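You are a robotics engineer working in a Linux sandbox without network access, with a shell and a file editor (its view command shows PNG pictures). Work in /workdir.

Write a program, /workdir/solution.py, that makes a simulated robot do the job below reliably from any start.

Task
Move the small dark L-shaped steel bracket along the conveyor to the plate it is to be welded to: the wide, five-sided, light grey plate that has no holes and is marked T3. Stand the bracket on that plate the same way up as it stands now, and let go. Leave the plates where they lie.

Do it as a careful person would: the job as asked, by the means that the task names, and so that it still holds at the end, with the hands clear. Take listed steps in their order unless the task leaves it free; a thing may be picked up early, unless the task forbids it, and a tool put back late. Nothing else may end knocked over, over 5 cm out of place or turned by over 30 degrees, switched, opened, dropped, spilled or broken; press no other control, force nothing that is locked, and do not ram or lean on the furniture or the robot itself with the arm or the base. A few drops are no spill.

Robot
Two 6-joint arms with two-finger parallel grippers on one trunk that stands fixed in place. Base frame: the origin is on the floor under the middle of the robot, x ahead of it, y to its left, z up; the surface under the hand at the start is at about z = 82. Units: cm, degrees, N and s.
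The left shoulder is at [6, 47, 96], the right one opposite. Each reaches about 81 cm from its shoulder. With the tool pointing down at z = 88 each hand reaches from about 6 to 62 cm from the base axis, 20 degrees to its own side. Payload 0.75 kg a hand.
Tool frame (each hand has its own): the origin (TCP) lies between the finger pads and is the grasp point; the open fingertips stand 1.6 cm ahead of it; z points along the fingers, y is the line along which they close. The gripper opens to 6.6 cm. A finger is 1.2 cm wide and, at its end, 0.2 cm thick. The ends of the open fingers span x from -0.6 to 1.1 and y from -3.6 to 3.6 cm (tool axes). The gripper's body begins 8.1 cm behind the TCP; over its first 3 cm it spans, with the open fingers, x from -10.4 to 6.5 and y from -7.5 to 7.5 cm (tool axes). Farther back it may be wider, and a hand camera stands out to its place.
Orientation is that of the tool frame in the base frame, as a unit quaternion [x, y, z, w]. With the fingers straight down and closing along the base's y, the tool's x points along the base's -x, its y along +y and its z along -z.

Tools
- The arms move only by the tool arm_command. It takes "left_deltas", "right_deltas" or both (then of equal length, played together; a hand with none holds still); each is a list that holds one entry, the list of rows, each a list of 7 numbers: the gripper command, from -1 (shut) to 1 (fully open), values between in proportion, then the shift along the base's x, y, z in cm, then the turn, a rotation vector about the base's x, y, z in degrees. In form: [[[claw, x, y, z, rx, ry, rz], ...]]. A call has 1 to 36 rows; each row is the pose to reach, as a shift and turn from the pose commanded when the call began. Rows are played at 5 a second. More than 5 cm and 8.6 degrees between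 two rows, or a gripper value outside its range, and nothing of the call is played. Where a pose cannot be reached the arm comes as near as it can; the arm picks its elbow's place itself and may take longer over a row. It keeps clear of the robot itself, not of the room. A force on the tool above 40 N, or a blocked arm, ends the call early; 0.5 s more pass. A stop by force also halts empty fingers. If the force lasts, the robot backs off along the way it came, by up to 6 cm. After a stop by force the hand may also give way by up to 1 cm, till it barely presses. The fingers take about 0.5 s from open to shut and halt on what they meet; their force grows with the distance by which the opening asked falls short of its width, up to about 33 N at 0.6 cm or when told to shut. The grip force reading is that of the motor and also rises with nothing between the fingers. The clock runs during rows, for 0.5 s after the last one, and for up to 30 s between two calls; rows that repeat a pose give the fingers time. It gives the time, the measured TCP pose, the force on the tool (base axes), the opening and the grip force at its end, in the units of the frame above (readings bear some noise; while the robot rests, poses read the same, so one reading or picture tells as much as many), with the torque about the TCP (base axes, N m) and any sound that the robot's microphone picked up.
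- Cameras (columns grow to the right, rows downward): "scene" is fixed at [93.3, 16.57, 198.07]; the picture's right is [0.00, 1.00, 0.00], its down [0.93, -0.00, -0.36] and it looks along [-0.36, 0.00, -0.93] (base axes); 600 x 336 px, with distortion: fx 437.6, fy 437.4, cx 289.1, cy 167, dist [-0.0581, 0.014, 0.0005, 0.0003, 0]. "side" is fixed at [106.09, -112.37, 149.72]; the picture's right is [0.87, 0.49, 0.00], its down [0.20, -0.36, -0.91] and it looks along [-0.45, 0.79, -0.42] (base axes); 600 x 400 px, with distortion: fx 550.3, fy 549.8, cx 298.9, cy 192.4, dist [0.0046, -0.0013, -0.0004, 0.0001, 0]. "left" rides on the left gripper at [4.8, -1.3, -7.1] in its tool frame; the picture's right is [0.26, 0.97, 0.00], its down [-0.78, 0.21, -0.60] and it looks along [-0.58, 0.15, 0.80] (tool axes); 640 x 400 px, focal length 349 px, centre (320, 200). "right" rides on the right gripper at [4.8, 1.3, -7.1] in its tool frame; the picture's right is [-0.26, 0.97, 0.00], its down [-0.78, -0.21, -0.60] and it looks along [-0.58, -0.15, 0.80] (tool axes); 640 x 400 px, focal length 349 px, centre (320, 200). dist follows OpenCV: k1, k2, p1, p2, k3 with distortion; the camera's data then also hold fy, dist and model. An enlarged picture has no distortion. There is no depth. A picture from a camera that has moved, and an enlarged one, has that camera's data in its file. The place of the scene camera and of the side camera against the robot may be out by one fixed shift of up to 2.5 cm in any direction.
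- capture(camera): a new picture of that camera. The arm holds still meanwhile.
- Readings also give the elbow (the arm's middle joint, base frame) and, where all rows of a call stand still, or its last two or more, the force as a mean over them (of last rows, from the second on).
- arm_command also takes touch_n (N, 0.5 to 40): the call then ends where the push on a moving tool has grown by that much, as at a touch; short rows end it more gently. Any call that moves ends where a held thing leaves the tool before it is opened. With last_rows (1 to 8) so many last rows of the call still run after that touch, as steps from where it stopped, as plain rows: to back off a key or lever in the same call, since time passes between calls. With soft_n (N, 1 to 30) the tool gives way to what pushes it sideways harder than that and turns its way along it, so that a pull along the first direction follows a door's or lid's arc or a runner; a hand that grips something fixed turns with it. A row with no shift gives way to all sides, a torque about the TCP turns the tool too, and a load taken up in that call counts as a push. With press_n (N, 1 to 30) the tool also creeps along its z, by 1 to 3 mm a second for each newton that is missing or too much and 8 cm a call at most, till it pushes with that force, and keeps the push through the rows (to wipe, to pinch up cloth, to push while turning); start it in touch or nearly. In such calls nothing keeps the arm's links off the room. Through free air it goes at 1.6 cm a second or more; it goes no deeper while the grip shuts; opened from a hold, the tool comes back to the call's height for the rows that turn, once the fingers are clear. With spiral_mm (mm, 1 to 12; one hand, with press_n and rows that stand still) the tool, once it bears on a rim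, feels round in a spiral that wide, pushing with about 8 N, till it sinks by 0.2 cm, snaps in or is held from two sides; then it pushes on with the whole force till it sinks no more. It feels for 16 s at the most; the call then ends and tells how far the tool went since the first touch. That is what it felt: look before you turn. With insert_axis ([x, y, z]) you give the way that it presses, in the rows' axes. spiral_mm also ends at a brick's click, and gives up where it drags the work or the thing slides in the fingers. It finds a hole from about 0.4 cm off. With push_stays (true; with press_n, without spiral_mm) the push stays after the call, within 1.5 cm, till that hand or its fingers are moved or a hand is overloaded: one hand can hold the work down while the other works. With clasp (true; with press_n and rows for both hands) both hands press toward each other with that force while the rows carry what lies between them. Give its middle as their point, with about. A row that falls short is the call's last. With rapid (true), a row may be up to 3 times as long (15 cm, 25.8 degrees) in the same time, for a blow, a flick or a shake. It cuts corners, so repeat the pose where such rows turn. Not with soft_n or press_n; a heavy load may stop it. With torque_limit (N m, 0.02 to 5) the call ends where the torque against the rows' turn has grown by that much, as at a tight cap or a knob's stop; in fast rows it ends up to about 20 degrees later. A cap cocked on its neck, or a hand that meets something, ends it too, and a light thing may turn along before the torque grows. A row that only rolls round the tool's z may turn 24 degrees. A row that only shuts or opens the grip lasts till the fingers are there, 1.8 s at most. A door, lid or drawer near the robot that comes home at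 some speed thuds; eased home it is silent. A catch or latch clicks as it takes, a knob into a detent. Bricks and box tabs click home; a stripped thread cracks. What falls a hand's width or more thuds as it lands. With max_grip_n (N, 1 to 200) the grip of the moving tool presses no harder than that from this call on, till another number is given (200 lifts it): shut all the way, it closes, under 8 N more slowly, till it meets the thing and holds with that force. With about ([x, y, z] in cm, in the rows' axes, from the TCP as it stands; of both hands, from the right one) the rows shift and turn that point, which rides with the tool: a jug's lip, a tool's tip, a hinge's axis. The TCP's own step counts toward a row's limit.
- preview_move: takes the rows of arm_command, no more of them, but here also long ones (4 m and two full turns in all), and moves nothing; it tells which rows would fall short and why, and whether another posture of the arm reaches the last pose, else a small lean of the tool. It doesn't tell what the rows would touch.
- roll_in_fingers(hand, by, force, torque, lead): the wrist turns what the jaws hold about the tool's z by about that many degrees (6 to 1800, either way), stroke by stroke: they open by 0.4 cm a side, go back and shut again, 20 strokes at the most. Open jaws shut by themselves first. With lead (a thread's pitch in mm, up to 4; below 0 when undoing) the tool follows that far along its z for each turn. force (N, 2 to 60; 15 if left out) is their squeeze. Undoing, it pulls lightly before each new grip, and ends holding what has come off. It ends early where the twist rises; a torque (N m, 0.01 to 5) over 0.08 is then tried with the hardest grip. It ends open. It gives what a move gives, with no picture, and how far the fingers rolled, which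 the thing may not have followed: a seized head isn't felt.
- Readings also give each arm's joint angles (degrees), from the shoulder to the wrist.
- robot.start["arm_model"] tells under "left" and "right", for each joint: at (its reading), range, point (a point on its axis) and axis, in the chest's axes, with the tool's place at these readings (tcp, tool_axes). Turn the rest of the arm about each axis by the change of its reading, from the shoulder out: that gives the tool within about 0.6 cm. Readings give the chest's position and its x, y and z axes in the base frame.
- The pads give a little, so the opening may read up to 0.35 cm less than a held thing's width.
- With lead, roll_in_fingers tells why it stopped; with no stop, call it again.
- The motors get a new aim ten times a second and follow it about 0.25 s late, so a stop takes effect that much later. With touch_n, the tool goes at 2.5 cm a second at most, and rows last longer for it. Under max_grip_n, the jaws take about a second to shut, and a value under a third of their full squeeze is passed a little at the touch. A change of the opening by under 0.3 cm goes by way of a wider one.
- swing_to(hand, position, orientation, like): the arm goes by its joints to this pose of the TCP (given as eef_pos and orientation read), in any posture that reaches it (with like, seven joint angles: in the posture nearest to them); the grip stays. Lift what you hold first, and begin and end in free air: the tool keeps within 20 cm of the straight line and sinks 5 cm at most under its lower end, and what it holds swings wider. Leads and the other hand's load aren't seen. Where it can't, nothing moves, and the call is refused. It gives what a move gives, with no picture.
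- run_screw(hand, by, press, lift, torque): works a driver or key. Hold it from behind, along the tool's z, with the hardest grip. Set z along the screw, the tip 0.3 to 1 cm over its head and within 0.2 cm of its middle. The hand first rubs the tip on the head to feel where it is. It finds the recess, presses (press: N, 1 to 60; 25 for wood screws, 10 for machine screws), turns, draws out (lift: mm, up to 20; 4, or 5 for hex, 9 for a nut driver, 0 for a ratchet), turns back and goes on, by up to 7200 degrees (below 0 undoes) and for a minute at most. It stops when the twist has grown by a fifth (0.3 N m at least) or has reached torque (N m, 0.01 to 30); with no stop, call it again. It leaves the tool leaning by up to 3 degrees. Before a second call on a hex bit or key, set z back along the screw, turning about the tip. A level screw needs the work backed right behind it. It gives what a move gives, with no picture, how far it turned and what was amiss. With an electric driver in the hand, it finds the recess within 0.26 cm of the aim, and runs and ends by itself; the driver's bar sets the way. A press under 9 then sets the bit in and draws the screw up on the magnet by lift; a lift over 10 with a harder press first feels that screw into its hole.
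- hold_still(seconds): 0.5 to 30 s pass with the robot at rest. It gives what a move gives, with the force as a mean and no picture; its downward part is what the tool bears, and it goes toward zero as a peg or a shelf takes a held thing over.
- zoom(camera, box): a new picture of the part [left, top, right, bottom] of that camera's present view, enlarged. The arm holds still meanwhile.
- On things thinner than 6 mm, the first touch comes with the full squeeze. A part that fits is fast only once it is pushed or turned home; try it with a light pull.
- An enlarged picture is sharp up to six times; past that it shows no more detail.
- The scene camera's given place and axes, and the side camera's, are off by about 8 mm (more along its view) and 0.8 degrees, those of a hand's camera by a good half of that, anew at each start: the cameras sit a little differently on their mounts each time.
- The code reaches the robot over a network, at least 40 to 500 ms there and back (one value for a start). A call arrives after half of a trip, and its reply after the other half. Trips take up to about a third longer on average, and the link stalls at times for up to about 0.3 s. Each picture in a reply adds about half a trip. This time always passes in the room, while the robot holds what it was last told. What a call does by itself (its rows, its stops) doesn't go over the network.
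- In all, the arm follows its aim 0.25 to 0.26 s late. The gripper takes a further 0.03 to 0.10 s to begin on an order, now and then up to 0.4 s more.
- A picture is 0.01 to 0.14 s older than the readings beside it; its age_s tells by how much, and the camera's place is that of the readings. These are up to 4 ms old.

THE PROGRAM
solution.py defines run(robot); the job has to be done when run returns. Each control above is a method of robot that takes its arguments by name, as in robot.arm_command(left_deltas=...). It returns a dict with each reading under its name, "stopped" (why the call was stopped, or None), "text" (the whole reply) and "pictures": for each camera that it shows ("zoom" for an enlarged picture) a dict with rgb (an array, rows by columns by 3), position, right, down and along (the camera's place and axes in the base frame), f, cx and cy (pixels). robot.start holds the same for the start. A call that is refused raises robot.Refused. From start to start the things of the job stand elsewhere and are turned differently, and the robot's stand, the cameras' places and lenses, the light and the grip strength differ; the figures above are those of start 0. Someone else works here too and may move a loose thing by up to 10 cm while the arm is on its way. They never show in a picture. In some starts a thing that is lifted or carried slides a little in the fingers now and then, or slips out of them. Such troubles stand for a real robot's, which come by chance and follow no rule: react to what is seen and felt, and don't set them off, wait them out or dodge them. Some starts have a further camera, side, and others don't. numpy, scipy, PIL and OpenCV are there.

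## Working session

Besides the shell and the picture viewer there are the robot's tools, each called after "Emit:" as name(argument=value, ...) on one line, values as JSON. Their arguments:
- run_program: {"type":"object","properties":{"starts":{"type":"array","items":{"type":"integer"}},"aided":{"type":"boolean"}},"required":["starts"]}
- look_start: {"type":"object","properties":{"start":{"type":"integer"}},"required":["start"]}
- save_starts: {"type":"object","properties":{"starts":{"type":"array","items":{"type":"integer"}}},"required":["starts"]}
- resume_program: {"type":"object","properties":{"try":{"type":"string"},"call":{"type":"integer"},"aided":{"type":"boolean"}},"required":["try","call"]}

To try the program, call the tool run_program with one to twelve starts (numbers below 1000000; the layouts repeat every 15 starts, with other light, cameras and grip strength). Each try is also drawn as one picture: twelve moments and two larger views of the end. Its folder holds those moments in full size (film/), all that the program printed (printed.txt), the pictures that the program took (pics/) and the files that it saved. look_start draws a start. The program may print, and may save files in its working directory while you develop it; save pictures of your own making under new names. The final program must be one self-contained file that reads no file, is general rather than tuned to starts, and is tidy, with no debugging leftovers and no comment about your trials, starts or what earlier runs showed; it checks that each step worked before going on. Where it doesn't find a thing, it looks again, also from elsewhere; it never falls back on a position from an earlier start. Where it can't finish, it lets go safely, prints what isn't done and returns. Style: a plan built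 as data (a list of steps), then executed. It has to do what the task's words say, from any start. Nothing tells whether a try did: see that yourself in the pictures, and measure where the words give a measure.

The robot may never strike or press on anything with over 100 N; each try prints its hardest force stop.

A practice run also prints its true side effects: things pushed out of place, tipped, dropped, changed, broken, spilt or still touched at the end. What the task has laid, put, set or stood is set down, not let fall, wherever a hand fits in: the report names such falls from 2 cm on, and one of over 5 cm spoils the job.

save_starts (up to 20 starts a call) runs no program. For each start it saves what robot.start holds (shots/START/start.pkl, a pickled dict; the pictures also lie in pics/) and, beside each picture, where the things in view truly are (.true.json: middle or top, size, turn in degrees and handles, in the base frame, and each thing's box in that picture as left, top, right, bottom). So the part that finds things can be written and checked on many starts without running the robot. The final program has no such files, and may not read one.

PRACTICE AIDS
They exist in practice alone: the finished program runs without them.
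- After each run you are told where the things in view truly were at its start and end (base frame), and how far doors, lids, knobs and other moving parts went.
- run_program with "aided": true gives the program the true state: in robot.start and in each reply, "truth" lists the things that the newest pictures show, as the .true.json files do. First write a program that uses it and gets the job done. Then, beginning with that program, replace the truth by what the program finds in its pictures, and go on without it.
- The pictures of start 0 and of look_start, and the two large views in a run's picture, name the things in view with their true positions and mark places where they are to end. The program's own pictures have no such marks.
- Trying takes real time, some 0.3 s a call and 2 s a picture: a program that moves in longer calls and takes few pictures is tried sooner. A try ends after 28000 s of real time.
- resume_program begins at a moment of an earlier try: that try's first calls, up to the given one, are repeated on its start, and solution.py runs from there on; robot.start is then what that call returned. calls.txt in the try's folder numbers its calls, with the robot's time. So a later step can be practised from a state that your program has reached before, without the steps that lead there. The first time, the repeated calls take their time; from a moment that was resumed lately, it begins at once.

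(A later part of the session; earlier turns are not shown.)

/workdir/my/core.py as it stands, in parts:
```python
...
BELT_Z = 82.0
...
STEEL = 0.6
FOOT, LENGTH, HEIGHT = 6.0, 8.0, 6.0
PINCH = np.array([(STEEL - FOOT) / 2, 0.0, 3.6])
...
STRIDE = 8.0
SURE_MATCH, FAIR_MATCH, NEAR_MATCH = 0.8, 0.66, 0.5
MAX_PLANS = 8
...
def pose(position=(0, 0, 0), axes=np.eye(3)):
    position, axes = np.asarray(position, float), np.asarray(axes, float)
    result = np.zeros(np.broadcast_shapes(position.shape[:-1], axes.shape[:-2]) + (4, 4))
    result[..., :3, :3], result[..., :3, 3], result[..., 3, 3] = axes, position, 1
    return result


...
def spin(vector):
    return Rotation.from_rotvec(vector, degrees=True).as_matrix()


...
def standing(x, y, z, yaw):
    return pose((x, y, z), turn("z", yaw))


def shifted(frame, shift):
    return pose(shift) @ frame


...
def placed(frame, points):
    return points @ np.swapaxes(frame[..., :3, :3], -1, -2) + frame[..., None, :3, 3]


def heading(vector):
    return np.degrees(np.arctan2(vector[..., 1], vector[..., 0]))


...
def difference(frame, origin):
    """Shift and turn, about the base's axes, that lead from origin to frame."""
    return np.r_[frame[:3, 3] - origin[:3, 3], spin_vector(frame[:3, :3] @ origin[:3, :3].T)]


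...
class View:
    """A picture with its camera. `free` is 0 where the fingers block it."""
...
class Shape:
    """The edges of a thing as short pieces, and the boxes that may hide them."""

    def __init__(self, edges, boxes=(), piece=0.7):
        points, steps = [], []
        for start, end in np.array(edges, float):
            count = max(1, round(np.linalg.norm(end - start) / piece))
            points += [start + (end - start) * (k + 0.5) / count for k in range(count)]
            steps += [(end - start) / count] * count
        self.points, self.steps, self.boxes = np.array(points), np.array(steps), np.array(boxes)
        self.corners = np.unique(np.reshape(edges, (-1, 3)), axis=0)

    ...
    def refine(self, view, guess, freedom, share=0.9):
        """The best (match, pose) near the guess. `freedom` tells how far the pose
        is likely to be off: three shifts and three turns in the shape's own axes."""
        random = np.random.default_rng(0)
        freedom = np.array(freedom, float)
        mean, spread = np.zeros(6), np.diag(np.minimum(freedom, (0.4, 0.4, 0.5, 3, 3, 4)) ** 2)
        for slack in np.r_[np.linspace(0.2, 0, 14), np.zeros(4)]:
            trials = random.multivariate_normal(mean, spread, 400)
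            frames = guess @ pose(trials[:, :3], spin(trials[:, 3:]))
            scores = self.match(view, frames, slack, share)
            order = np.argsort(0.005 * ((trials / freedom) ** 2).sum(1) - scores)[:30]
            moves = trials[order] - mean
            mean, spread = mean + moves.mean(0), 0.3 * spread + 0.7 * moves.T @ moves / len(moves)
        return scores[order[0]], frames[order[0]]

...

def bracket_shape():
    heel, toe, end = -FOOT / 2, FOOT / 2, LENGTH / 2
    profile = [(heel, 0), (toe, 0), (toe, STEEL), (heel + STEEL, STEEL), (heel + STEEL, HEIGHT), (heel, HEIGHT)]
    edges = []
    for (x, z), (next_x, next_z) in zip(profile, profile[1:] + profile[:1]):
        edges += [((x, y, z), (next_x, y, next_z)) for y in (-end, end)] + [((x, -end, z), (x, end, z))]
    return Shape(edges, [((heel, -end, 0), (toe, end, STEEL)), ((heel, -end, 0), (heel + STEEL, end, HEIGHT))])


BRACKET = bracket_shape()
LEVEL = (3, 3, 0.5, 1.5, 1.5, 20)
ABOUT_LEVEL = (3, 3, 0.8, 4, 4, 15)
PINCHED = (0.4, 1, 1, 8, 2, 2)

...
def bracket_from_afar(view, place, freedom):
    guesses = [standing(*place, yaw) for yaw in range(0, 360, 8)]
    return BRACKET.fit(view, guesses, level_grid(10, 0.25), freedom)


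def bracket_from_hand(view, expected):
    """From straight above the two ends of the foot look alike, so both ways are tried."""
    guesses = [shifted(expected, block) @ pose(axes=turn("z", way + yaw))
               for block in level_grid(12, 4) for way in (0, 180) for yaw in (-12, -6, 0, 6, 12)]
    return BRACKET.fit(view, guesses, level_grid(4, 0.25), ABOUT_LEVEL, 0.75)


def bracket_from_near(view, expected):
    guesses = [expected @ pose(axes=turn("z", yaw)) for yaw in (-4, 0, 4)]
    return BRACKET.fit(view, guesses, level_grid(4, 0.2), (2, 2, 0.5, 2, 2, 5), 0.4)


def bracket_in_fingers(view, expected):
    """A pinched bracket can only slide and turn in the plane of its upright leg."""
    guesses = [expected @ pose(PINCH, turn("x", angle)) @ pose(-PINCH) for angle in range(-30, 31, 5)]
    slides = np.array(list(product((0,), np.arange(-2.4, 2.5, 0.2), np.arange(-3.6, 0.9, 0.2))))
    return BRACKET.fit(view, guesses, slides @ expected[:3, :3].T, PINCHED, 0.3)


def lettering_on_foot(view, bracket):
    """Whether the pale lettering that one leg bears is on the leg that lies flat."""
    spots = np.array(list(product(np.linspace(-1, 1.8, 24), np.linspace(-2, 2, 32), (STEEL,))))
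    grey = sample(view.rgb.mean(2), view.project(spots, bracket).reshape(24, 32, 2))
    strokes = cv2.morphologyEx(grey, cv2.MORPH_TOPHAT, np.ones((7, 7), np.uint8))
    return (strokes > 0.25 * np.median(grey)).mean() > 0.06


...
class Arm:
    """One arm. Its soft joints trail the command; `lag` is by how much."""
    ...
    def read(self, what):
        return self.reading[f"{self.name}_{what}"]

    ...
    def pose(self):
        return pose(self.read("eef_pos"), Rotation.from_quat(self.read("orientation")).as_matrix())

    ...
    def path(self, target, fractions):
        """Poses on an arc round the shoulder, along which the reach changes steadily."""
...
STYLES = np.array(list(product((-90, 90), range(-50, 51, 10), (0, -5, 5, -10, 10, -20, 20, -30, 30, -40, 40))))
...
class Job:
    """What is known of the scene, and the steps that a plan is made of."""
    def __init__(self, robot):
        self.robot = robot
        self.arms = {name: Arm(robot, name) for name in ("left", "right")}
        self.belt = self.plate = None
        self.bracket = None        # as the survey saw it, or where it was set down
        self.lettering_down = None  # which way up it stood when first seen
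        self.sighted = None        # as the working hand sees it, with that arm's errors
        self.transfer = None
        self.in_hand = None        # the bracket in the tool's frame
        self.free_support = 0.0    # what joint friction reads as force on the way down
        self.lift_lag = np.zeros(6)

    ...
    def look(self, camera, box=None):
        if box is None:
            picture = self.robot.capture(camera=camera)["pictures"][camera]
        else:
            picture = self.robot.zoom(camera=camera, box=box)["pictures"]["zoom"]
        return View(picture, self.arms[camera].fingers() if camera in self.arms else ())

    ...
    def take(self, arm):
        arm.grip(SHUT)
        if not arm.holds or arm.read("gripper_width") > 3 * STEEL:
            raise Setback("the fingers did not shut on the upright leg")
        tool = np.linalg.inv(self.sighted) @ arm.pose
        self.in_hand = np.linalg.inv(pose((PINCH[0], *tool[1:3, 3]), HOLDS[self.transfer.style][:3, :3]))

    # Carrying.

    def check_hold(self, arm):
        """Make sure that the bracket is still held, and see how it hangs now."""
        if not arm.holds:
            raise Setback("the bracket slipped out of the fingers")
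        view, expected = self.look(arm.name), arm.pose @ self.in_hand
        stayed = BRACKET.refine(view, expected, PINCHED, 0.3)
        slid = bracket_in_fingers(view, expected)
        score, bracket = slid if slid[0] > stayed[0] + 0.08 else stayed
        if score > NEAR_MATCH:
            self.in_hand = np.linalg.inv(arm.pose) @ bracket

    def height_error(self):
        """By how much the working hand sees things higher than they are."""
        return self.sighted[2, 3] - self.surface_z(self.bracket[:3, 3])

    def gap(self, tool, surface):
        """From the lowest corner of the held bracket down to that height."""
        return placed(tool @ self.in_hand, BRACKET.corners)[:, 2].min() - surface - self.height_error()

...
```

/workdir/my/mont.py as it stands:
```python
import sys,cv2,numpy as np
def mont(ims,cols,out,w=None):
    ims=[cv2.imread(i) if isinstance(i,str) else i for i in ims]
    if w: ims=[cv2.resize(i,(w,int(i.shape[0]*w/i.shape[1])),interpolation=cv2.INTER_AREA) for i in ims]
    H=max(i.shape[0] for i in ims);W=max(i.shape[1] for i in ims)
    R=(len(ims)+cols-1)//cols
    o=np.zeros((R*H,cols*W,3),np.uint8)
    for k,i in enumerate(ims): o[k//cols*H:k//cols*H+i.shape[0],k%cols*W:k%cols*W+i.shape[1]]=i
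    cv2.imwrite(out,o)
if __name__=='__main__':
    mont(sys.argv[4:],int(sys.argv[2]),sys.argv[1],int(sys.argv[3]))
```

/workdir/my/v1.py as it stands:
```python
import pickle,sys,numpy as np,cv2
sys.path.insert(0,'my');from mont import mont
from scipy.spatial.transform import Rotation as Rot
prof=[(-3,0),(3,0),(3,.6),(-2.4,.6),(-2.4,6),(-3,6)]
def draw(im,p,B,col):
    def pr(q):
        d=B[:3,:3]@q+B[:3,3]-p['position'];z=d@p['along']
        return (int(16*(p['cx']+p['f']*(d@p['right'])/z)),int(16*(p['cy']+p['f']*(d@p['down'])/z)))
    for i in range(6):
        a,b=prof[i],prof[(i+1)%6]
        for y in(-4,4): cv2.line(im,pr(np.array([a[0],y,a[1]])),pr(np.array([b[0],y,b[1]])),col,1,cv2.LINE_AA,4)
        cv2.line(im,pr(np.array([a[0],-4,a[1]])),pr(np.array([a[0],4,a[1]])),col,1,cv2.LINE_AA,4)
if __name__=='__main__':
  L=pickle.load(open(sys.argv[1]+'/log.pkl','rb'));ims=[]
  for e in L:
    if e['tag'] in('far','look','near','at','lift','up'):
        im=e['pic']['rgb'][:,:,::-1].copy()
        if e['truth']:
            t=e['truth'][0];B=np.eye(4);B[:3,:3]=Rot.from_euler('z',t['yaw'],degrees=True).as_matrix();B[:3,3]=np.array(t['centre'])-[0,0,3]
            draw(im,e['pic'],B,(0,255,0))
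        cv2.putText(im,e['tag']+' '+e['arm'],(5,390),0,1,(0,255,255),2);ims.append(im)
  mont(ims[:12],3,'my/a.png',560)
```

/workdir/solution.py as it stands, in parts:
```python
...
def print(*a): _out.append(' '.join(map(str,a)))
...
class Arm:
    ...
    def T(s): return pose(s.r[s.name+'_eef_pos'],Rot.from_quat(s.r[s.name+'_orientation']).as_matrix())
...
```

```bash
        if rising == (arm.lag[2] < 0.55 * self.lift_lag[2]):
            return arm.lag
        return self.lift_lag * (1.0 if rising else 0.2)

    def carry(self, arm):
        goal = shifted(self.transfer.goal, self.sighted[:3, 3] - self.bracket[:3, 3])
        way = difference(self.hovering(goal), arm.pose)
        strides = int(np.ceil(max(np.linalg.norm(way[:3]) / STRIDE, np.linalg.norm(way[3:]) / 45)))
        for left in range(strides, 0, -1):
            target = self.hovering(arm.path(self.hovering(goal), [1 / left])[0] @ self.in_hand)
            arm.move(target, self.expected_lag(arm, target), pace=1.6)
            self.keep_aloft(arm)
        if np.linalg.norm(difference(self.hovering(goal), arm.pose)[:2]) > 3:
            raise Setback("the hand did not get to where the bracket is to stand")

    def follow_plate(self, arm, chooser):
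        """Choose the goal anew if the plate has been moved meanwhile."""
        for _ in range(3):
            before = self.plate.frame
            self.plate.follow(self.look("scene"))
            if self.plate.frame is before:
                return
            self.transfer = self.transfer._replace(goal=chooser(arm, self.bracket).goal)
            self.carry(arm)

    # Setting down.

    def set_down(self, arm):
        """Lower in small steps until the hand sinks no more and the surface pushes back."""
        target = raised(arm.pose, min(0, 0.8 - self.gap(arm.pose, BELT_Z + STEEL)))
        arm.move(target, self.lift_lag * 0.1, pace=0.7)
        for _ in range(16):
            if not arm.holds:
                raise Setback("the bracket slipped out of the fingers")
            height = arm.pose[2, 3]
            arm.nudge(-0.5)
            push = arm.support - self.free_support
            if (push > 2.5 and height - arm.pose[2, 3] < 0.25) or push > 12 or arm.lag[2] > 2.5:
                arm.nudge(0.4)
                return
        raise Setback("the bracket met no surface")

    def let_go(self, arm):
        arm.grip(HALF_OPEN)
        if arm.read("gripper_width") < 3 * STEEL:
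            raise Setback("the fingers did not open")
        self.bracket = self.transfer.goal
        self.withdraw(arm)

    def withdraw(self, arm):
        """Draw the open fingers up along the upright leg until they are over it."""
        arm.claw = OPEN
        for _ in range(3):
            short = BELT_Z + HEIGHT + 7 - arm.pose[2, 3]
            if short < 3:
                return
            way = (np.array([0, 0, 1]) - arm.pose[:3, 2]) / 2
            way -= arm.pose[:3, 1] * (way @ arm.pose[:3, 1])
            arm.move(shifted(arm.pose, way * (short + 1) / way[2]), arm.lag, pace=1.4)
        raise Setback("the hand did not rise")

    def make_safe(self):
        """After a setback: set down what is held, open and rise."""
        for arm in self.arms.values():
            actions = [self.set_down] if arm.holds else []
            if arm.claw != OPEN:
                actions.append(lambda arm: arm.grip(OPEN))
            for action in actions + [self.withdraw]:
                try:
                    action(arm)
                except (Setback, self.robot.Refused) as trouble:
                    print(f"While letting go: {trouble}")

    def check_result(self):
        foot = placed(self.bracket, BRACKET.corners)
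        if self.plate.depth(foot) < 0.5:
            raise Setback("the bracket does not stand wholly on the plate")


# ---------------------------------------------------------------- the plan

def survey_steps(job):
    return [Step("move the hands clear", job.clear_hands),
            Step("find the plate", job.find_plate),
            Step("find the bracket", job.find_bracket),
            Step("move the hands clear", job.clear_hands)]


def transfer_steps(job, arm, chooser):
    return [Step(f"look at the bracket from the {arm.name} hand", job.sight, (arm, chooser)),
            Step("straddle its upright leg", job.straddle, (arm,)),
            Step("grip it", job.take, (arm,)),
            Step("lift it", job.lift, (arm,)),
            Step("carry it", job.carry, (arm,)),
            Step("see that the plate has not moved", job.follow_plate, (arm, chooser)),
            Step("set the bracket down", job.set_down, (arm,)),
            Step("let go", job.let_go, (arm,))]


def build_plan(job):
    plan = []
    for arm, chooser in job.route():
        plan += transfer_steps(job, arm, chooser) + survey_steps(job)
    return plan + [Step("check that the bracket stands on the plate", job.check_result)]


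def execute(plan):
    for step in plan:
        try:
            step.action(*step.arguments)
        except Setback as trouble:
            raise Setback(f"could not {step.what}: {trouble}") from trouble


def run(robot):
    job = Job(robot)
    reason = None
    for _ in range(MAX_PLANS):
        try:
            execute(survey_steps(job))
            execute(build_plan(job))
            print("Done: the bracket stands on the plate and the hands are clear.")
            return
        except (Setback, robot.Refused) as trouble:
            reason = trouble
            print(f"Setback: {trouble}")
            job.make_safe()
        except Stuck as trouble:
            reason = trouble
            break
    print(f"Not done: the bracket does not stand on the plate as asked ({reason}).")
E
cat > my/t3.py <<'E'
import sys,pickle,json,time,glob;sys.path.insert(0,'my')
from core import *
from mont import mont
ims=[]
srcs=[(str(i),pickle.load(open(f'shots/{i}/start.pkl','rb'))['pictures'],json.load(open(f'shots/{i}/pics/000_scene.true.json'))['things']) for i in range(20)]
for n,P,tr in srcs:
    c=np.array([t for t in tr if 'plate' in t['name']][0]['centre']);o=[n]
    for cam in('scene','side'):
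        v=View(P[cam]);t0=time.time();m=BeltMap(v);pl=m.plate()
        if pl is None:o.append(cam+' NONE');continue
        t1=time.time();f=pl.follow(v)
        o.append('%s d=%s n=%d depth=%.1f self=%.2f %s %.1fs %.1fs'%(cam,np.round(pl.frame[:2,3]-c[:2],1),len(pl.corners),pl.depth([pl.frame[:3,3]]),pl.shape.sweep(v,[pl.frame],level_grid(1.2,.4),.25,.7)[0][0],f,t1-t0,time.time()-t1))
        if cam=='scene':
            im=np.dstack([(m.brightness*90).clip(0,255)]*3).astype(np.uint8);im[m.coloured]=(200,0,0);im[(m.brightness<.55)&m.seen]=(0,0,150)
            cv2.polylines(im,[m.cells(pl.outline())],True,(0,255,0));ims.append(im)
    print(*o)
mont(ims,4,'my/a.png')
E
export OMP_NUM_THREADS=1 OPENBLAS_NUM_THREADS=1; python3 my/t3.py
```

```text
0 scene d=[-3.2  3.6] n=5 depth=9.6 self=0.74 True 0.0s 0.4s side d=[-2.2 -1.2] n=5 depth=9.7 self=0.64 True 0.0s 0.3s
1 scene d=[-3.4 -0.6] n=5 depth=9.8 self=0.89 True 0.0s 0.3s side d=[-0.1  3.3] n=6 depth=9.0 self=0.71 True 0.0s 0.3s
2 scene d=[-5.1  3.2] n=5 depth=9.3 self=0.80 True 0.0s 0.2s side d=[-4.4  3.4] n=5 depth=9.4 self=0.62 True 0.0s 0.2s
3 scene d=[-3.9  0.7] n=5 depth=9.8 self=0.81 True 0.0s 0.3s side d=[-2.6  1.6] n=5 depth=9.6 self=0.68 True 0.0s 0.3s
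4 scene d=[-4.4  2.4] n=5 depth=9.6 self=0.80 True 0.0s 0.3s side d=[-4.   1.7] n=6 depth=9.6 self=0.60 True 0.0s 0.3s
5 scene d=[-2.6 -0.2] n=6 depth=9.9 self=0.92 True 0.0s 0.3s side d=[-2.4 -0. ] n=5 depth=9.4 self=0.68 True 0.0s 0.3s
6 scene d=[-4.1  2. ] n=6 depth=10.0 self=0.84 True 0.0s 0.3s side d=[0.3 2.2] n=6 depth=9.3 self=0.89 True 0.0s 0.2s
7 scene d=[-3.7  2.3] n=5 depth=9.6 self=0.86 True 0.0s 0.4s side d=[-2.4  2.4] n=5 depth=9.7 self=0.80 True 0.0s 0.3s
8 scene d=[-3.8 -0.3] n=5 depth=9.5 self=0.64 True 0.0s 0.4s side d=[-4.1  6.1] n=5 depth=9.0 self=0.55 True 0.0s 0.2s
9 scene d=[-2.7  1.1] n=6 depth=9.5 self=0.75 True 0.0s 0.2s side d=[-1.7  2.8] n=6 depth=9.4 self=0.67 True 0.0s 0.3s
10 scene d=[-3.8  1.7] n=5 depth=9.7 self=0.81 True 0.0s 0.4s side d=[-2.4 -0.6] n=5 depth=9.4 self=0.59 True 0.0s 0.3s
11 scene d=[-2.5  2.1] n=5 depth=9.9 self=0.80 True 0.0s 0.5s side d=[-4.1 -1.7] n=5 depth=9.6 self=0.68 True 0.0s 0.3s
12 scene d=[-4.6  2.8] n=7 depth=9.9 self=0.89 True 0.0s 0.2s side d=[-1.1  2.3] n=6 depth=9.3 self=0.74 True 0.0s 0.3s
13 scene d=[-1.7  1.8] n=5 depth=9.6 self=0.76 True 0.0s 0.3s side d=[-3.1  4.9] n=6 depth=8.8 self=0.61 True 0.0s 0.4s
14 scene d=[-3.2  0.9] n=5 depth=9.7 self=0.86 True 0.0s 0.5s side d=[-2.3  1. ] n=6 depth=9.9 self=0.60 True 0.0s 0.4s
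15 scene d=[-6.2  2.2] n=5 depth=9.6 self=0.81 True 0.0s 0.3s side d=[-2.6  4.4] n=5 depth=9.5 self=0.61 True 0.0s 0.3s
16 scene d=[-2.1  1.3] n=6 depth=9.7 self=0.86 True 0.0s 0.3s side d=[-2.4  0.7] n=5 depth=9.6 self=0.82 True 0.0s 0.4s
17 scene d=[-4.7  2.8] n=5 depth=9.8 self=0.74 True 0.0s 0.4s side d=[-1.6  1.1] n=6 depth=9.7 self=0.75 True 0.0s 0.3s
18 scene d=[-3.5 -0. ] n=8 depth=9.8 self=0.88 True 0.0s 0.2s side d=[-3.5  4.8] n=5 depth=9.5 self=0.55 True 0.0s 0.3s
19 scene d=[-4.8 -0.2] n=5 depth=9.9 self=0.88 True 0.0s 0.3s side d=[-2.   0.6] n=5 depth=9.8 self=0.84 True 0.0s 0.3s
```

View /workdir/my/a.png

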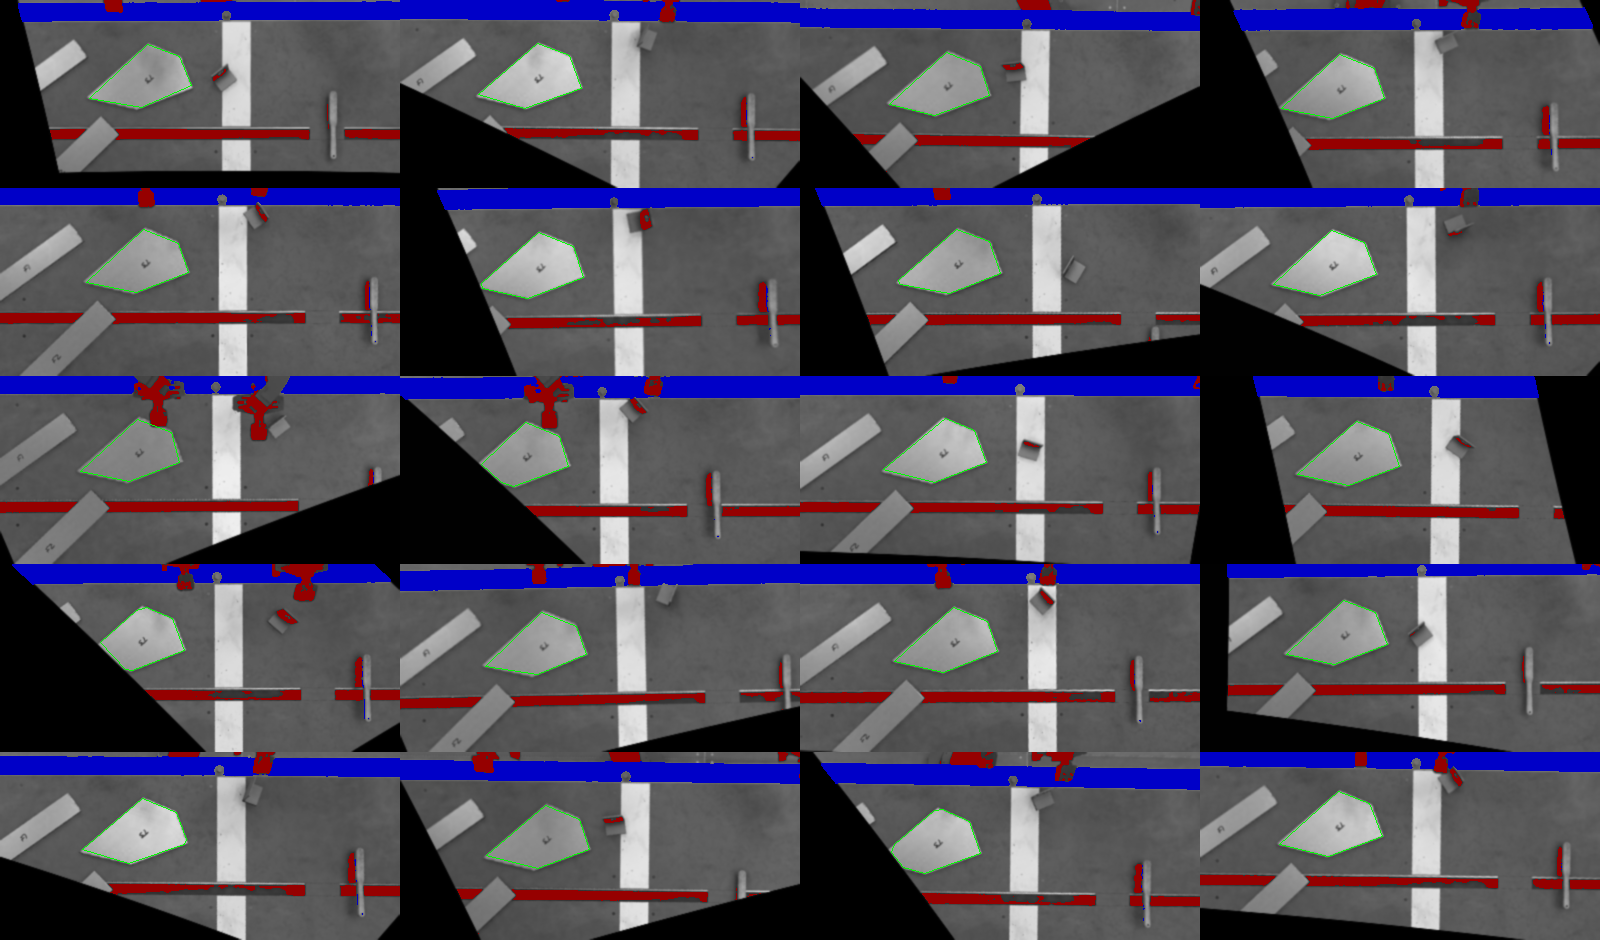

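```bash
cd /workdir; cat > my/t4.py <<'E'
import sys,pickle,json,time,glob;sys.path.insert(0,'my')
from core import *
import core
from multiprocessing import Pool
cv2.setNumThreads(1)
def fing(T,w):
    wedge = np.array([*product((-0.9, 0.9), (-0.3, 0.6), (2.0,)), *product((-2.2, 2.2), (-0.3, 3.6), (-4.5,))]);wedge[:,1]+=w/2
    return [placed(T, wedge * (1, side, 1)) for side in (-1, 1)]
def one(f):
    L=pickle.load(open(f,'rb'));out=[];n=f.split('/')[1][9:];S=None
    for e in L:
        t=[t for t in e['truth'] if t['name']=='angle cleat']
        if not t or t[0]['tilt']>20: continue
        t=t[0];c=np.array(t['centre']);t0=time.time();tag=e['tag'];x=0
        TB=standing(*(c-[0,0,3]),t['yaw'])
        if tag in('cand','zoom'):
            v=View(e['pic']);c0=e['c'][1:3] if 'c' in e else c[:2]
            s,B=bracket_from_afar(v,(*c0,c[2]-3),LEVEL)
            if np.hypot(*(B[:2,3]-c[:2]))>6: tag='neg'
            else: tag='zoom';x=lettering_on_foot(v,B)
        elif tag=='look':
            v=View(e['pic'],fing(e['T'],6.6));s,B=bracket_from_hand(v,shifted(TB,(1,-1,0)));S=B;c_look=c
        elif tag in('near','at'):
            v=View(e['pic'],fing(e['T'],6.6));s,B=bracket_from_near(v,S)
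            if np.hypot(*(c-c_look)[:2])>1: tag+='_moved'
            x=np.linalg.norm(B[:3,3]-S[:3,3]);S=B;H=np.linalg.inv(e['T'])@B;d_at=placed(B,np.array([[0,0,3.]]))[0]-c
        elif tag in('lift','carry','lower'):
            v=View(e['pic'],fing(e['T'],.6));E=e['T']@H
            a=BRACKET.refine(v,E,PINCHED,.3);b=bracket_in_fingers(v,E)
            s,B=b if b[0]>a[0]+.08 else a;x=np.linalg.norm(B[:3,3]-E[:3,3]);H=np.linalg.inv(e['T'])@B;c=c+d_at;tag='held'
        else: continue
        d=placed(B,np.array([[0,0,3.]]))[0]-c
        out.append((tag,n,s,d,difference(B,TB)[3:],x,time.time()-t0))
    return out
with Pool(2) as p: R=sum(p.map(one,sorted(glob.glob('runs/00[45]*/log.pkl'))),[])
for tag in sorted({r[0] for r in R}):
    Q=[r for r in R if r[0]==tag];s=np.array([r[2] for r in Q])
    print(tag,len(Q),'score',np.round(np.percentile(s,[0,10,50,90,100]),2),'maxd',np.round(np.abs([r[3] for r in Q]).max(0),1),'maxr',np.round(np.abs([r[4] for r in Q]).max(0)),'x',np.round(np.percentile([float(r[5]) for r in Q],[50,90,100]),2),'t %.2f'%np.mean([r[6] for r in Q]))
    if tag!='neg':
        for r in sorted(Q,key=lambda r:r[2])[:3]+(sorted(Q,key=lambda r:-abs(r[3][2]))[:2]+sorted(Q,key=lambda r:-r[5])[:5] if tag=='held' else []): print('    ',r[1],'%.2f'%r[2],np.round(r[3],1),np.round(r[4]),'%.1f'%r[5])
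E
export OMP_NUM_THREADS=1 OPENBLAS_NUM_THREADS=1; time python3 my/t4.py
```

```text
at 31 score [0.76 0.81 0.89 0.93 0.95] maxd [0.7 2.1 0.9] maxr [5. 5. 6.] x [0.32 0.56 0.73] t 0.15
     3 0.76 [-0.2 -0.2 -0. ] [-1. -1.  0.] 0.2
     3 0.80 [-0.  -0.4 -0. ] [-1. -1.  1.] 0.1
     8 0.80 [ 0.  -2.1  0.1] [ 2.  3. -2.] 0.6
held 90 score [0.41 0.85 0.93 0.97 0.98] maxd [4.4 9.  7.2] maxr [40. 36. 11.] x [0.35 1.15 5.32] t 0.18
     10 0.41 [ 0.6  0.8 -0.1] [-3.  8. -9.] 0.2
     10 0.43 [0.6 1.  0.1] [ -2.  10. -11.] 0.2
     3 0.74 [ 4.4 -9.   7.2] [ 40. -36.  -7.] 5.3
     3 0.74 [ 4.4 -9.   7.2] [ 40. -36.  -7.] 5.3
     5 0.87 [-0.1 -2.4 -1.8] [ 4. -5. -1.] 1.5
     3 0.74 [ 4.4 -9.   7.2] [ 40. -36.  -7.] 5.3
     3 0.96 [ 0.   0.3 -0. ] [-2. -1. -2.] 1.9
     5 0.86 [-0.3 -0.4 -1.7] [-2. -0.  0.] 1.7
     22 0.90 [-0.4  0.6 -0.9] [-4.  3. -0.] 1.7
     14 0.98 [ 0.1  0.  -0.2] [3. 2. 3.] 1.6
look 35 score [0.81 0.84 0.91 0.94 0.95] maxd [1.5 1.7 1.2] maxr [5. 4. 5.] x [0. 0. 0.] t 0.16
     1 0.81 [ 1.3 -0.7  0.1] [-0. -2.  0.] 0.0
     3 0.81 [-0.4 -0.1  0.1] [-0. -0.  1.] 0.0
     2 0.82 [ 0.3 -0.7 -0.1] [-0. -2. -1.] 0.0
near 31 score [0.74 0.86 0.93 0.96 0.98] maxd [1.  1.5 0.9] maxr [4. 4. 6.] x [0.42 0.81 1.56] t 0.12
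     3 0.74 [-0.1 -0.1 -0.2] [-1. -1.  1.] 0.5
     2 0.76 [ 0.1 -0.6 -0.3] [ 0. -3. -1.] 0.3
     22 0.85 [-0.9 -0.4 -0.4] [-4.  3. -0.] 1.0
near_moved 4 score [0.22 0.22 0.27 0.43 0.49] maxd [8.9 8.1 0.7] maxr [ 6.  3. 19.] x [2.22 2.87 2.96] t 0.10
     22 0.22 [-8.9 -0.2 -0.3] [-4.  2. -0.] 1.8
     1 0.23 [-2.  -7.1  0.1] [-0. -3. -9.] 2.7
     9 0.31 [-3.1  7.   0.6] [ 2.  3. -3.] 3.0
neg 48 score [0.38 0.45 0.58 0.67 0.73] maxd [42.8 74.8  0.3] maxr [  5.   3. 173.] x [0. 0. 0.] t 0.26
zoom 61 score [0.82 0.92 0.94 0.97 0.99] maxd [2.1 2.1 1. ] maxr [2. 2. 2.] x [0. 0. 0.] t 0.25
     1 0.82 [ 1.  -1.9 -0.6] [ 0. -1. -1.] 0.0
     2 0.88 [-1.5  2.  -0.6] [ 1. -1.  0.] 0.0
     1 0.90 [ 1.  -1.8 -0.5] [-0. -1. -1.] 0.0
real	0m31.818s
user	0m57.702s
sys	0m0.971s
```

```bash
cd /workdir; cat > my/t5.py <<'E'
import sys,pickle,json,time,glob;sys.path.insert(0,'my')
from core import *
from mont import mont
from v1 import draw
exec(open('my/t4.py').read().split('def one')[0].split('cv2.setNumThreads(1)')[1])
ims=[]
for n in ('5','22','14','10'):
    L=pickle.load(open(f'runs/005_start{n}/log.pkl','rb'))
    for e in L:
        t=[t for t in e['truth'] if t['name']=='angle cleat']
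        if not t or 'T' not in e: continue
        t=t[0];c=np.array(t['centre']);tag=e['tag'];TB=standing(*(c-[0,0,3]),t['yaw'])
        if tag=='look': s,S=bracket_from_hand(View(e['pic'],fing(e['T'],6.6)),TB)
        elif tag in('near','at'):
            s,S=bracket_from_near(View(e['pic'],fing(e['T'],6.6)),S);H=np.linalg.inv(e['T'])@S
            if tag=='at':print(n,e['arm'],'at   tcp-true',np.round(e['T'][2,3]-c[2],1),'seen',np.round(np.linalg.inv(H)[:3,3],1))
        else:
            v=View(e['pic'],fing(e['T'],.6));E=e['T']@H
            a=BRACKET.refine(v,E,PINCHED,.3);b=bracket_in_fingers(v,E)
            s,B=b if b[0]>a[0]+.08 else a;x=np.linalg.norm(B[:3,3]-E[:3,3]);H=np.linalg.inv(e['T'])@B
            print('     ',tag,'tcp-true',np.round(e['T'][2,3]-c[2],1),t['tilt'],'seen',np.round(np.linalg.inv(H)[:3,3],1),'%.2f %.2f'%(a[0],b[0]))
            if x>1.3 or s<.5:
                im=e['pic']['rgb'][:,:,::-1].copy();draw(im,e['pic'],B,(0,255,0));cv2.putText(im,n+tag,(5,390),0,1,(0,255,255),2);ims.append(im)
mont(ims[:6],3,'my/a.png',520)
E
python3 my/t5.py
```

```text
5 left at   tcp-true 0.8 seen [-3.3  0.8  4.6]
      lift tcp-true 0.9 3 seen [-2.8  1.   6.5] 0.86 0.92
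      carry tcp-true 1.0 7 seen [-3.   2.7  6.6] 0.87 0.87
      lower tcp-true 0.9 0 seen [-3.   3.2  5.9] 0.92 0.94
5 right at   tcp-true 1.2 seen [-2.6  0.4  4.1]
      lift tcp-true 1.0 3 seen [-2.7  0.4  3.8] 0.93 0.93
      carry tcp-true 1.0 0 seen [-2.7  0.5  3.8] 0.97 0.97
      lower tcp-true 0.9 0 seen [-2.7  0.5  4. ] 0.98 0.98
22 left at   tcp-true 1.0 seen [-3.2  0.4  4.6]
      lift tcp-true 1.2 7 seen [-2.6  1.3  5.7] 0.90 0.90
      carry tcp-true 1.7 13 seen [-2.8  1.3  6.8] 0.95 0.95
      lower tcp-true 1.6 1 seen [-2.8  1.   6.4] 0.92 0.94
22 right at   tcp-true 1.2 seen [-2.1 -0.8  4.3]
      lift tcp-true 1.3 5 seen [-2.1 -0.5  3.9] 0.90 0.86
      carry tcp-true 1.3 4 seen [-2.6 -0.7  4.2] 0.93 0.93
      lower tcp-true 3.1 0 seen [-2.4 -0.3  5.6] 0.95 0.95
14 left at   tcp-true 1.6 seen [-1.8  0.   5.2]
      lift tcp-true 3.0 2 seen [-2.2  0.1  6.7] 0.98 0.98
      carry tcp-true 3.8 2 seen [-2.  -0.2  7.2] 0.94 0.95
      lower tcp-true 3.6 0 seen [-2.1  0.   7.1] 0.95 0.95
14 right at   tcp-true 1.3 seen [-2.  -0.1  4.3]
      lift tcp-true 1.0 3 seen [-2.4 -0.5  4.1] 0.86 0.85
      carry tcp-true 1.7 1 seen [-2.3 -0.6  5. ] 0.90 0.91
      lower tcp-true 1.6 0 seen [-2.3 -0.7  4.6] 0.90 0.92
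10 left at   tcp-true 1.2 seen [-2.2 -1.2  3.9]
      lift tcp-true 1.0 2 seen [-2.6 -0.9  3.7] 0.93 0.78
      carry tcp-true 1.2 3 seen [-2.4 -1.   3.6] 0.89 0.89
      lower tcp-true 1.1 0 seen [-2.5 -1.   3.6] 0.90 0.94
10 right at   tcp-true 1.1 seen [-3.1  0.9  4.7]
      lift tcp-true 1.0 4 seen [-2.8  0.7  4.5] 0.85 0.85
      carry tcp-true 1.2 3 seen [-2.8  0.8  4.6] 0.98 0.98
      lower tcp-true 0.9 0 seen [-2.8  0.8  4.6] 0.97 0.97
```

View /workdir/my/a.png

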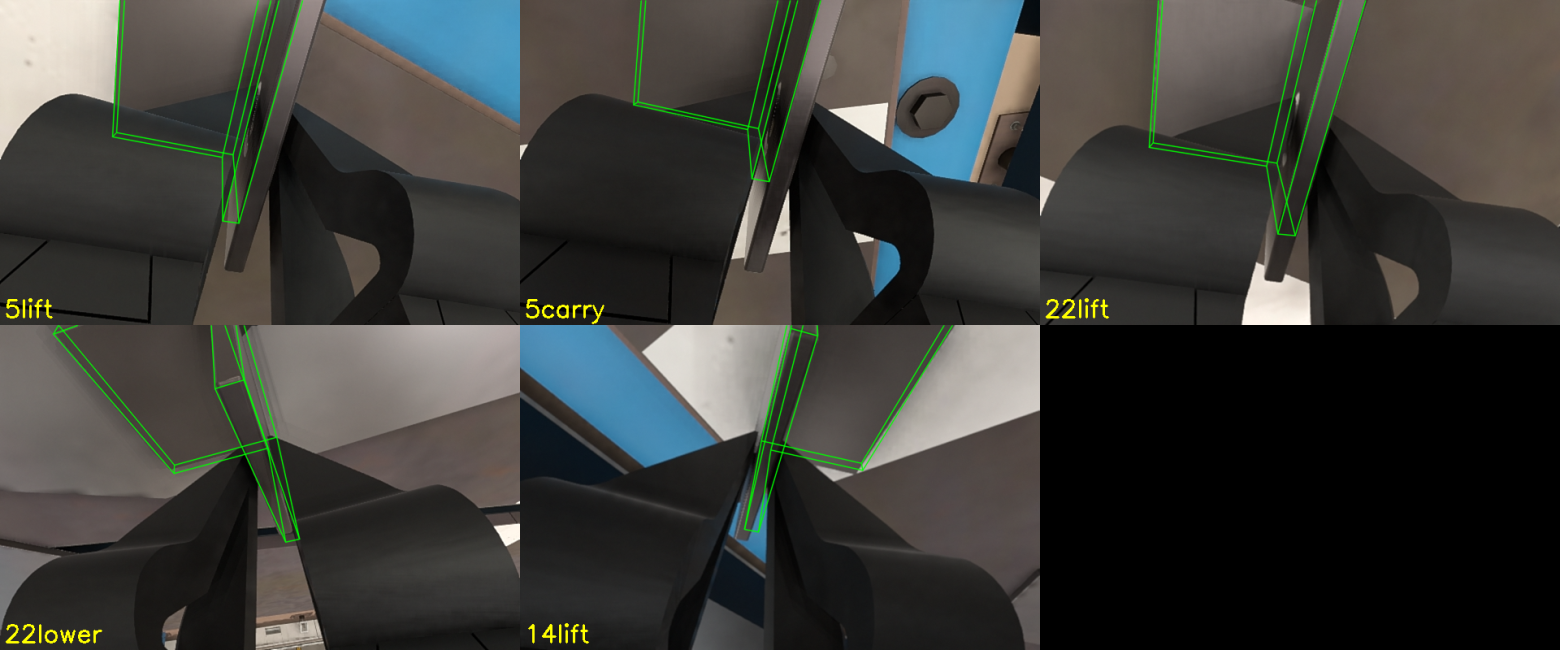

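```bash
cd /workdir; python3 - <<'E'
s=open('my/core.py').read()
def rep(a,b):
    global s
    assert s.count(a)==1,(s.count(a),a); s=s.replace(a,b)
rep("SURE_MATCH, FAIR_MATCH, NEAR_MATCH = 0.8, 0.66, 0.5","SURE_MATCH, FAIR_MATCH, NEAR_MATCH = 0.85, 0.74, 0.62")
rep("def __init__(self, edges, boxes=(), piece=0.7):\n","def __init__(self, edges, boxes=(), pivot=np.zeros(3), piece=0.7):\n        self.pivot = pivot\n")
rep("frames = guess @ pose(trials[:, :3], spin(trials[:, 3:]))","frames = guess @ pose(self.pivot + trials[:, :3], spin(trials[:, 3:])) @ pose(-self.pivot)")
a=s.index("def bracket_shape");b=s.index("BRACKET = ")
s=s[:a]+'''def bracket_shape(bevel=0.025):
    heel, toe, end = bevel - FOOT / 2, FOOT / 2 - bevel, LENGTH / 2 - bevel
    shin, sole, instep, top = STEEL - FOOT / 2 - bevel, bevel, STEEL - bevel, HEIGHT - bevel
    profile = [(heel, sole), (toe, sole), (toe, instep), (shin, instep), (shin, top), (heel, top)]
    edges = []
    for (x, z), (next_x, next_z) in zip(profile, profile[1:] + profile[:1]):
        edges += [((x, y, z), (next_x, y, next_z)) for y in (-end, end)] + [((x, -end, z), (x, end, z))]
    return Shape(edges, [((heel, -end, sole), (toe, end, instep)), ((heel, -end, sole), (shin, end, top))], PINCH)


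'''+s[b:]
rep("PINCHED = (0.4, 1, 1, 8, 2, 2)","JUST_PINCHED = (0.5, 0.2, 0.2, 1.5, 3, 3)\nSTILL_PINCHED = (0.05, 0.12, 0.15, 1.5, 2, 1)\nSLID = (0.06, 0.5, 0.5, 5, 2, 1)")
rep("slides @ expected[:3, :3].T, PINCHED, 0.3)","slides @ expected[:3, :3].T, SLID, 0.3)")
rep("""HOLDS[self.transfer.style][:3, :3]))
""","""HOLDS[self.transfer.style][:3, :3]))
        self.hold_match, bracket = BRACKET.refine(self.look(arm.name), arm.pose @ self.in_hand, JUST_PINCHED, 0.3)
        if self.hold_match > NEAR_MATCH:
            self.in_hand = np.linalg.inv(arm.pose) @ bracket
""")
a=s.index("        stayed = BRACKET.refine(view, expected, PINCHED");b=s.index("    def height_error")
s=s[:a]+'''        score, bracket = BRACKET.refine(view, expected, STILL_PINCHED, 0.3)
        if score < max(self.hold_match - 0.1, FAIR_MATCH):
            score, bracket = max((score, bracket), bracket_in_fingers(view, expected), key=lambda result: result[0])
        if score > NEAR_MATCH:
            self.hold_match, self.in_hand = score, np.linalg.inv(arm.pose) @ bracket

'''+s[b:]
rep("        self.free_support = 0.0 ","        self.hold_match = 0.0      # how well that fitted the hand's last picture\n        self.free_support = 0.0 ")
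open('my/core.py','w').write(s)
E
cat > my/harness.py <<'E'

# ---- dev harness
import pickle as _pk, traceback as _tb
_out=[];_log=[];_st={'step':'','truth':None}
_print=print
def print(*a):
    _print(*a);_out.append('!! '+' '.join(map(str,a)))
def _p(*a): _out.append(' '.join(map(str,a)))
def _f(T): return 'None' if T is None else '%s y%.0f t%.0f'%(np.round(placed(T,np.array([[0,0,3.]]))[0],1),heading(T[:3,0]),np.degrees(np.arccos(min(1,T[2,2]))))
class _R:
    def __init__(s,r): s.r=r;s.start=r.start;s.Refused=r.Refused
    def __getattr__(s,n):
        def f(**k):
            r=getattr(s.r,n)(**k)
            if r.get('pictures'):
                t=[t for t in r.get('truth',[]) if t['name']=='angle cleat']
                _st['truth']=(t[0]['centre'],t[0]['yaw'],t[0]['tilt']) if t else None
            _log.append((_st['step'],n,k,r));return r
        return f
_play=Arm.play
def play(s,c):
    try:_play(s,c)
    finally:_p('    %s t=%.0f n=%d %s lag=%s Fz=%.1f w=%.2f'%(s.name[0],s.reading['clock'],len(c),np.round(s.pose[:3,3],1),np.round(s.lag,1),s.support,s.read('gripper_width')),s.reading['stopped'] or '')
Arm.play=play
def _wrapfit(n):
    g=globals()[n]
    def f(*a):
        r=g(*a);_p('   ',n,'%.2f'%r[0],_f(r[1]),'true',_st['truth']);return r
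    globals()[n]=f
for _n in('bracket_from_afar','bracket_from_hand','bracket_from_near','bracket_in_fingers'):_wrapfit(_n)
_ch=Job.check_hold
def check_hold(s,arm):
    _ch(s,arm);_p('    HOLD %.2f'%s.hold_match,'tcp',np.round(np.linalg.inv(s.in_hand)[:3,3],1),_f(arm.pose@s.in_hand),'gap %.1f'%s.gap(arm.pose,BELT_Z),'true',_st['truth'])
Job.check_hold=check_hold
_lg=Job.let_go
def let_go(s,arm):
    if 'truth' in s.robot.start: s.look(arm.name);_p('    RELEASE true',_st['truth'],'goal',_f(s.transfer.goal))
    _lg(s,arm)
Job.let_go=let_go
_cs=Job.choose
def choose(s,*a):
    _cs(s,*a);_p('    CHOICE %.1f'%s.transfer.cost,STYLES[s.transfer.style],_f(s.transfer.goal))
Job.choose=choose
_ex=execute
def execute(plan):
    for st in plan:
        _st['step']=st.what;_p(st.what);_ex([st])
_run=run
def run(robot):
    try:_run(_R(robot))
    finally:
        open('out.txt','w').write('\n'.join(' '.join(l.split()).replace('[ ','[').replace(' ]',']') for l in _out)+'\n');_pk.dump((robot.start,_log),open('calls.pkl','wb'))
E
cat my/core.py my/harness.py > solution.py; python3 -c "import solution"; df -h . | tail -1
```

```text
/dev/vda        252G  1.9G   80G   3% /
```

Emit:
run_program(starts=[3,7,10,12], aided=true)

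```text
start 3: the program ran to its end; ended at 144 s after 82 calls; force stops 0; side effects: none; picture: runs/006_start3/film.png
truly, at the start (base frame, cm): angle cleat middle [42.3, 19.4, 85.0], turned 23.0 degrees; corner tab plate middle [64.7, -25.5, 82.3], turned -49.0 degrees
truly, at the end (base frame, cm): angle cleat middle [61.1, -24.4, 85.6], turned -50.0 degrees; corner tab plate middle [64.7, -25.5, 82.3], turned -49.0 degrees; narrow bright flat bar middle [62.4, -71.4, 82.3], turned 126.0 degrees
Done: the bracket stands on the plate and the hands are clear.

start 7: the program ran to its end; ended at 125 s after 84 calls; force stops 0; side effects: none; picture: runs/006_start7/film.png
truly, at the start (base frame, cm): angle cleat middle [39.5, 20.9, 85.0], turned -159.0 degrees; corner tab plate middle [59.7, -30.5, 82.3], turned -49.0 degrees
truly, at the end (base frame, cm): angle cleat middle [56.0, -28.9, 85.6], turned -52.0 degrees; corner tab plate middle [59.7, -30.5, 82.3], turned -49.0 degrees; narrow bright flat bar middle [57.4, -76.4, 82.3], turned 126.0 degrees
Done: the bracket stands on the plate and the hands are clear.

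start 10: the program ran to its end; ended at 365 s after 226 calls; force stops 7, the hardest at 40 N; side effects: none; picture: runs/006_start10/film.png
truly, at the start (base frame, cm): angle cleat middle [54.6, 11.7, 85.0], turned -17.0 degrees; corner tab plate middle [59.7, -25.5, 82.3], turned -49.0 degrees; wire brush middle [74.5, 62.1, 84.0], turned 180.0 degrees
truly, at the end (base frame, cm): angle cleat middle [55.4, -1.2, 85.0], turned -82.0 degrees; corner tab plate middle [59.7, -25.5, 82.3], turned -49.0 degrees
Setback: could not straddle its upright leg: the bracket is no longer under the hand
Setback: could not lift it: stopped in row 3 (right hand): the force on the tool passed its limit at 40 N (the readings are from after the stop); the commanded pose is now the measured one
Setback: could not lift it: stopped in row 4 (right hand): the force on the tool passed its limit at 40 N (the readings are from after the stop); the commanded pose is now the measured one
Setback: could not lift it: stopped in row 4 (right hand): the force on the tool passed its limit at 40 N (the readings are from after the stop); the commanded pose is now the measured one
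Setback: could not lift it: stopped in row 3 (right hand): the force on the tool passed its limit at 40 N (the readings are from after the stop); the commanded pose is now the measured one
Setback: could not lift it: stopped in row 3 (right hand): the force on the tool passed its limit at 40 N (the readings are from after the stop); the commanded pose is now the measured one
Setback: could not lift it: stopped in row 7 (right hand): the force on the tool passed its limit at 40 N (the readings are from after the stop); the commanded pose is now the measured one
Setback: could not carry it: stopped in row 4 (right hand): the force on the tool passed its limit at 40 N (the readings are from after the stop); the commanded pose is now the measured one
Not done: the bracket does not stand on the plate as asked (could not carry it: stopped in row 4 (right hand): the force on the tool passed its limit at 40 N (the readings are from after the stop); the commanded pose is now the measured one).

start 12: the program ran to its end; ended at 129 s after 88 calls; force stops 0; side effects: none; picture: runs/006_start12/film.png
truly, at the start (base frame, cm): angle cleat middle [48.0, 33.0, 85.0], turned -41.0 degrees; corner tab plate middle [59.7, -25.5, 82.3], turned -49.0 degrees
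truly, at the end (base frame, cm): angle cleat middle [55.5, -22.2, 85.6], turned -36.0 degrees; corner tab plate middle [59.7, -25.5, 82.3], turned -49.0 degrees; narrow bright flat bar middle [57.4, -71.4, 82.3], turned 126.0 degrees
Done: the bracket stands on the plate and the hands are clear.
```

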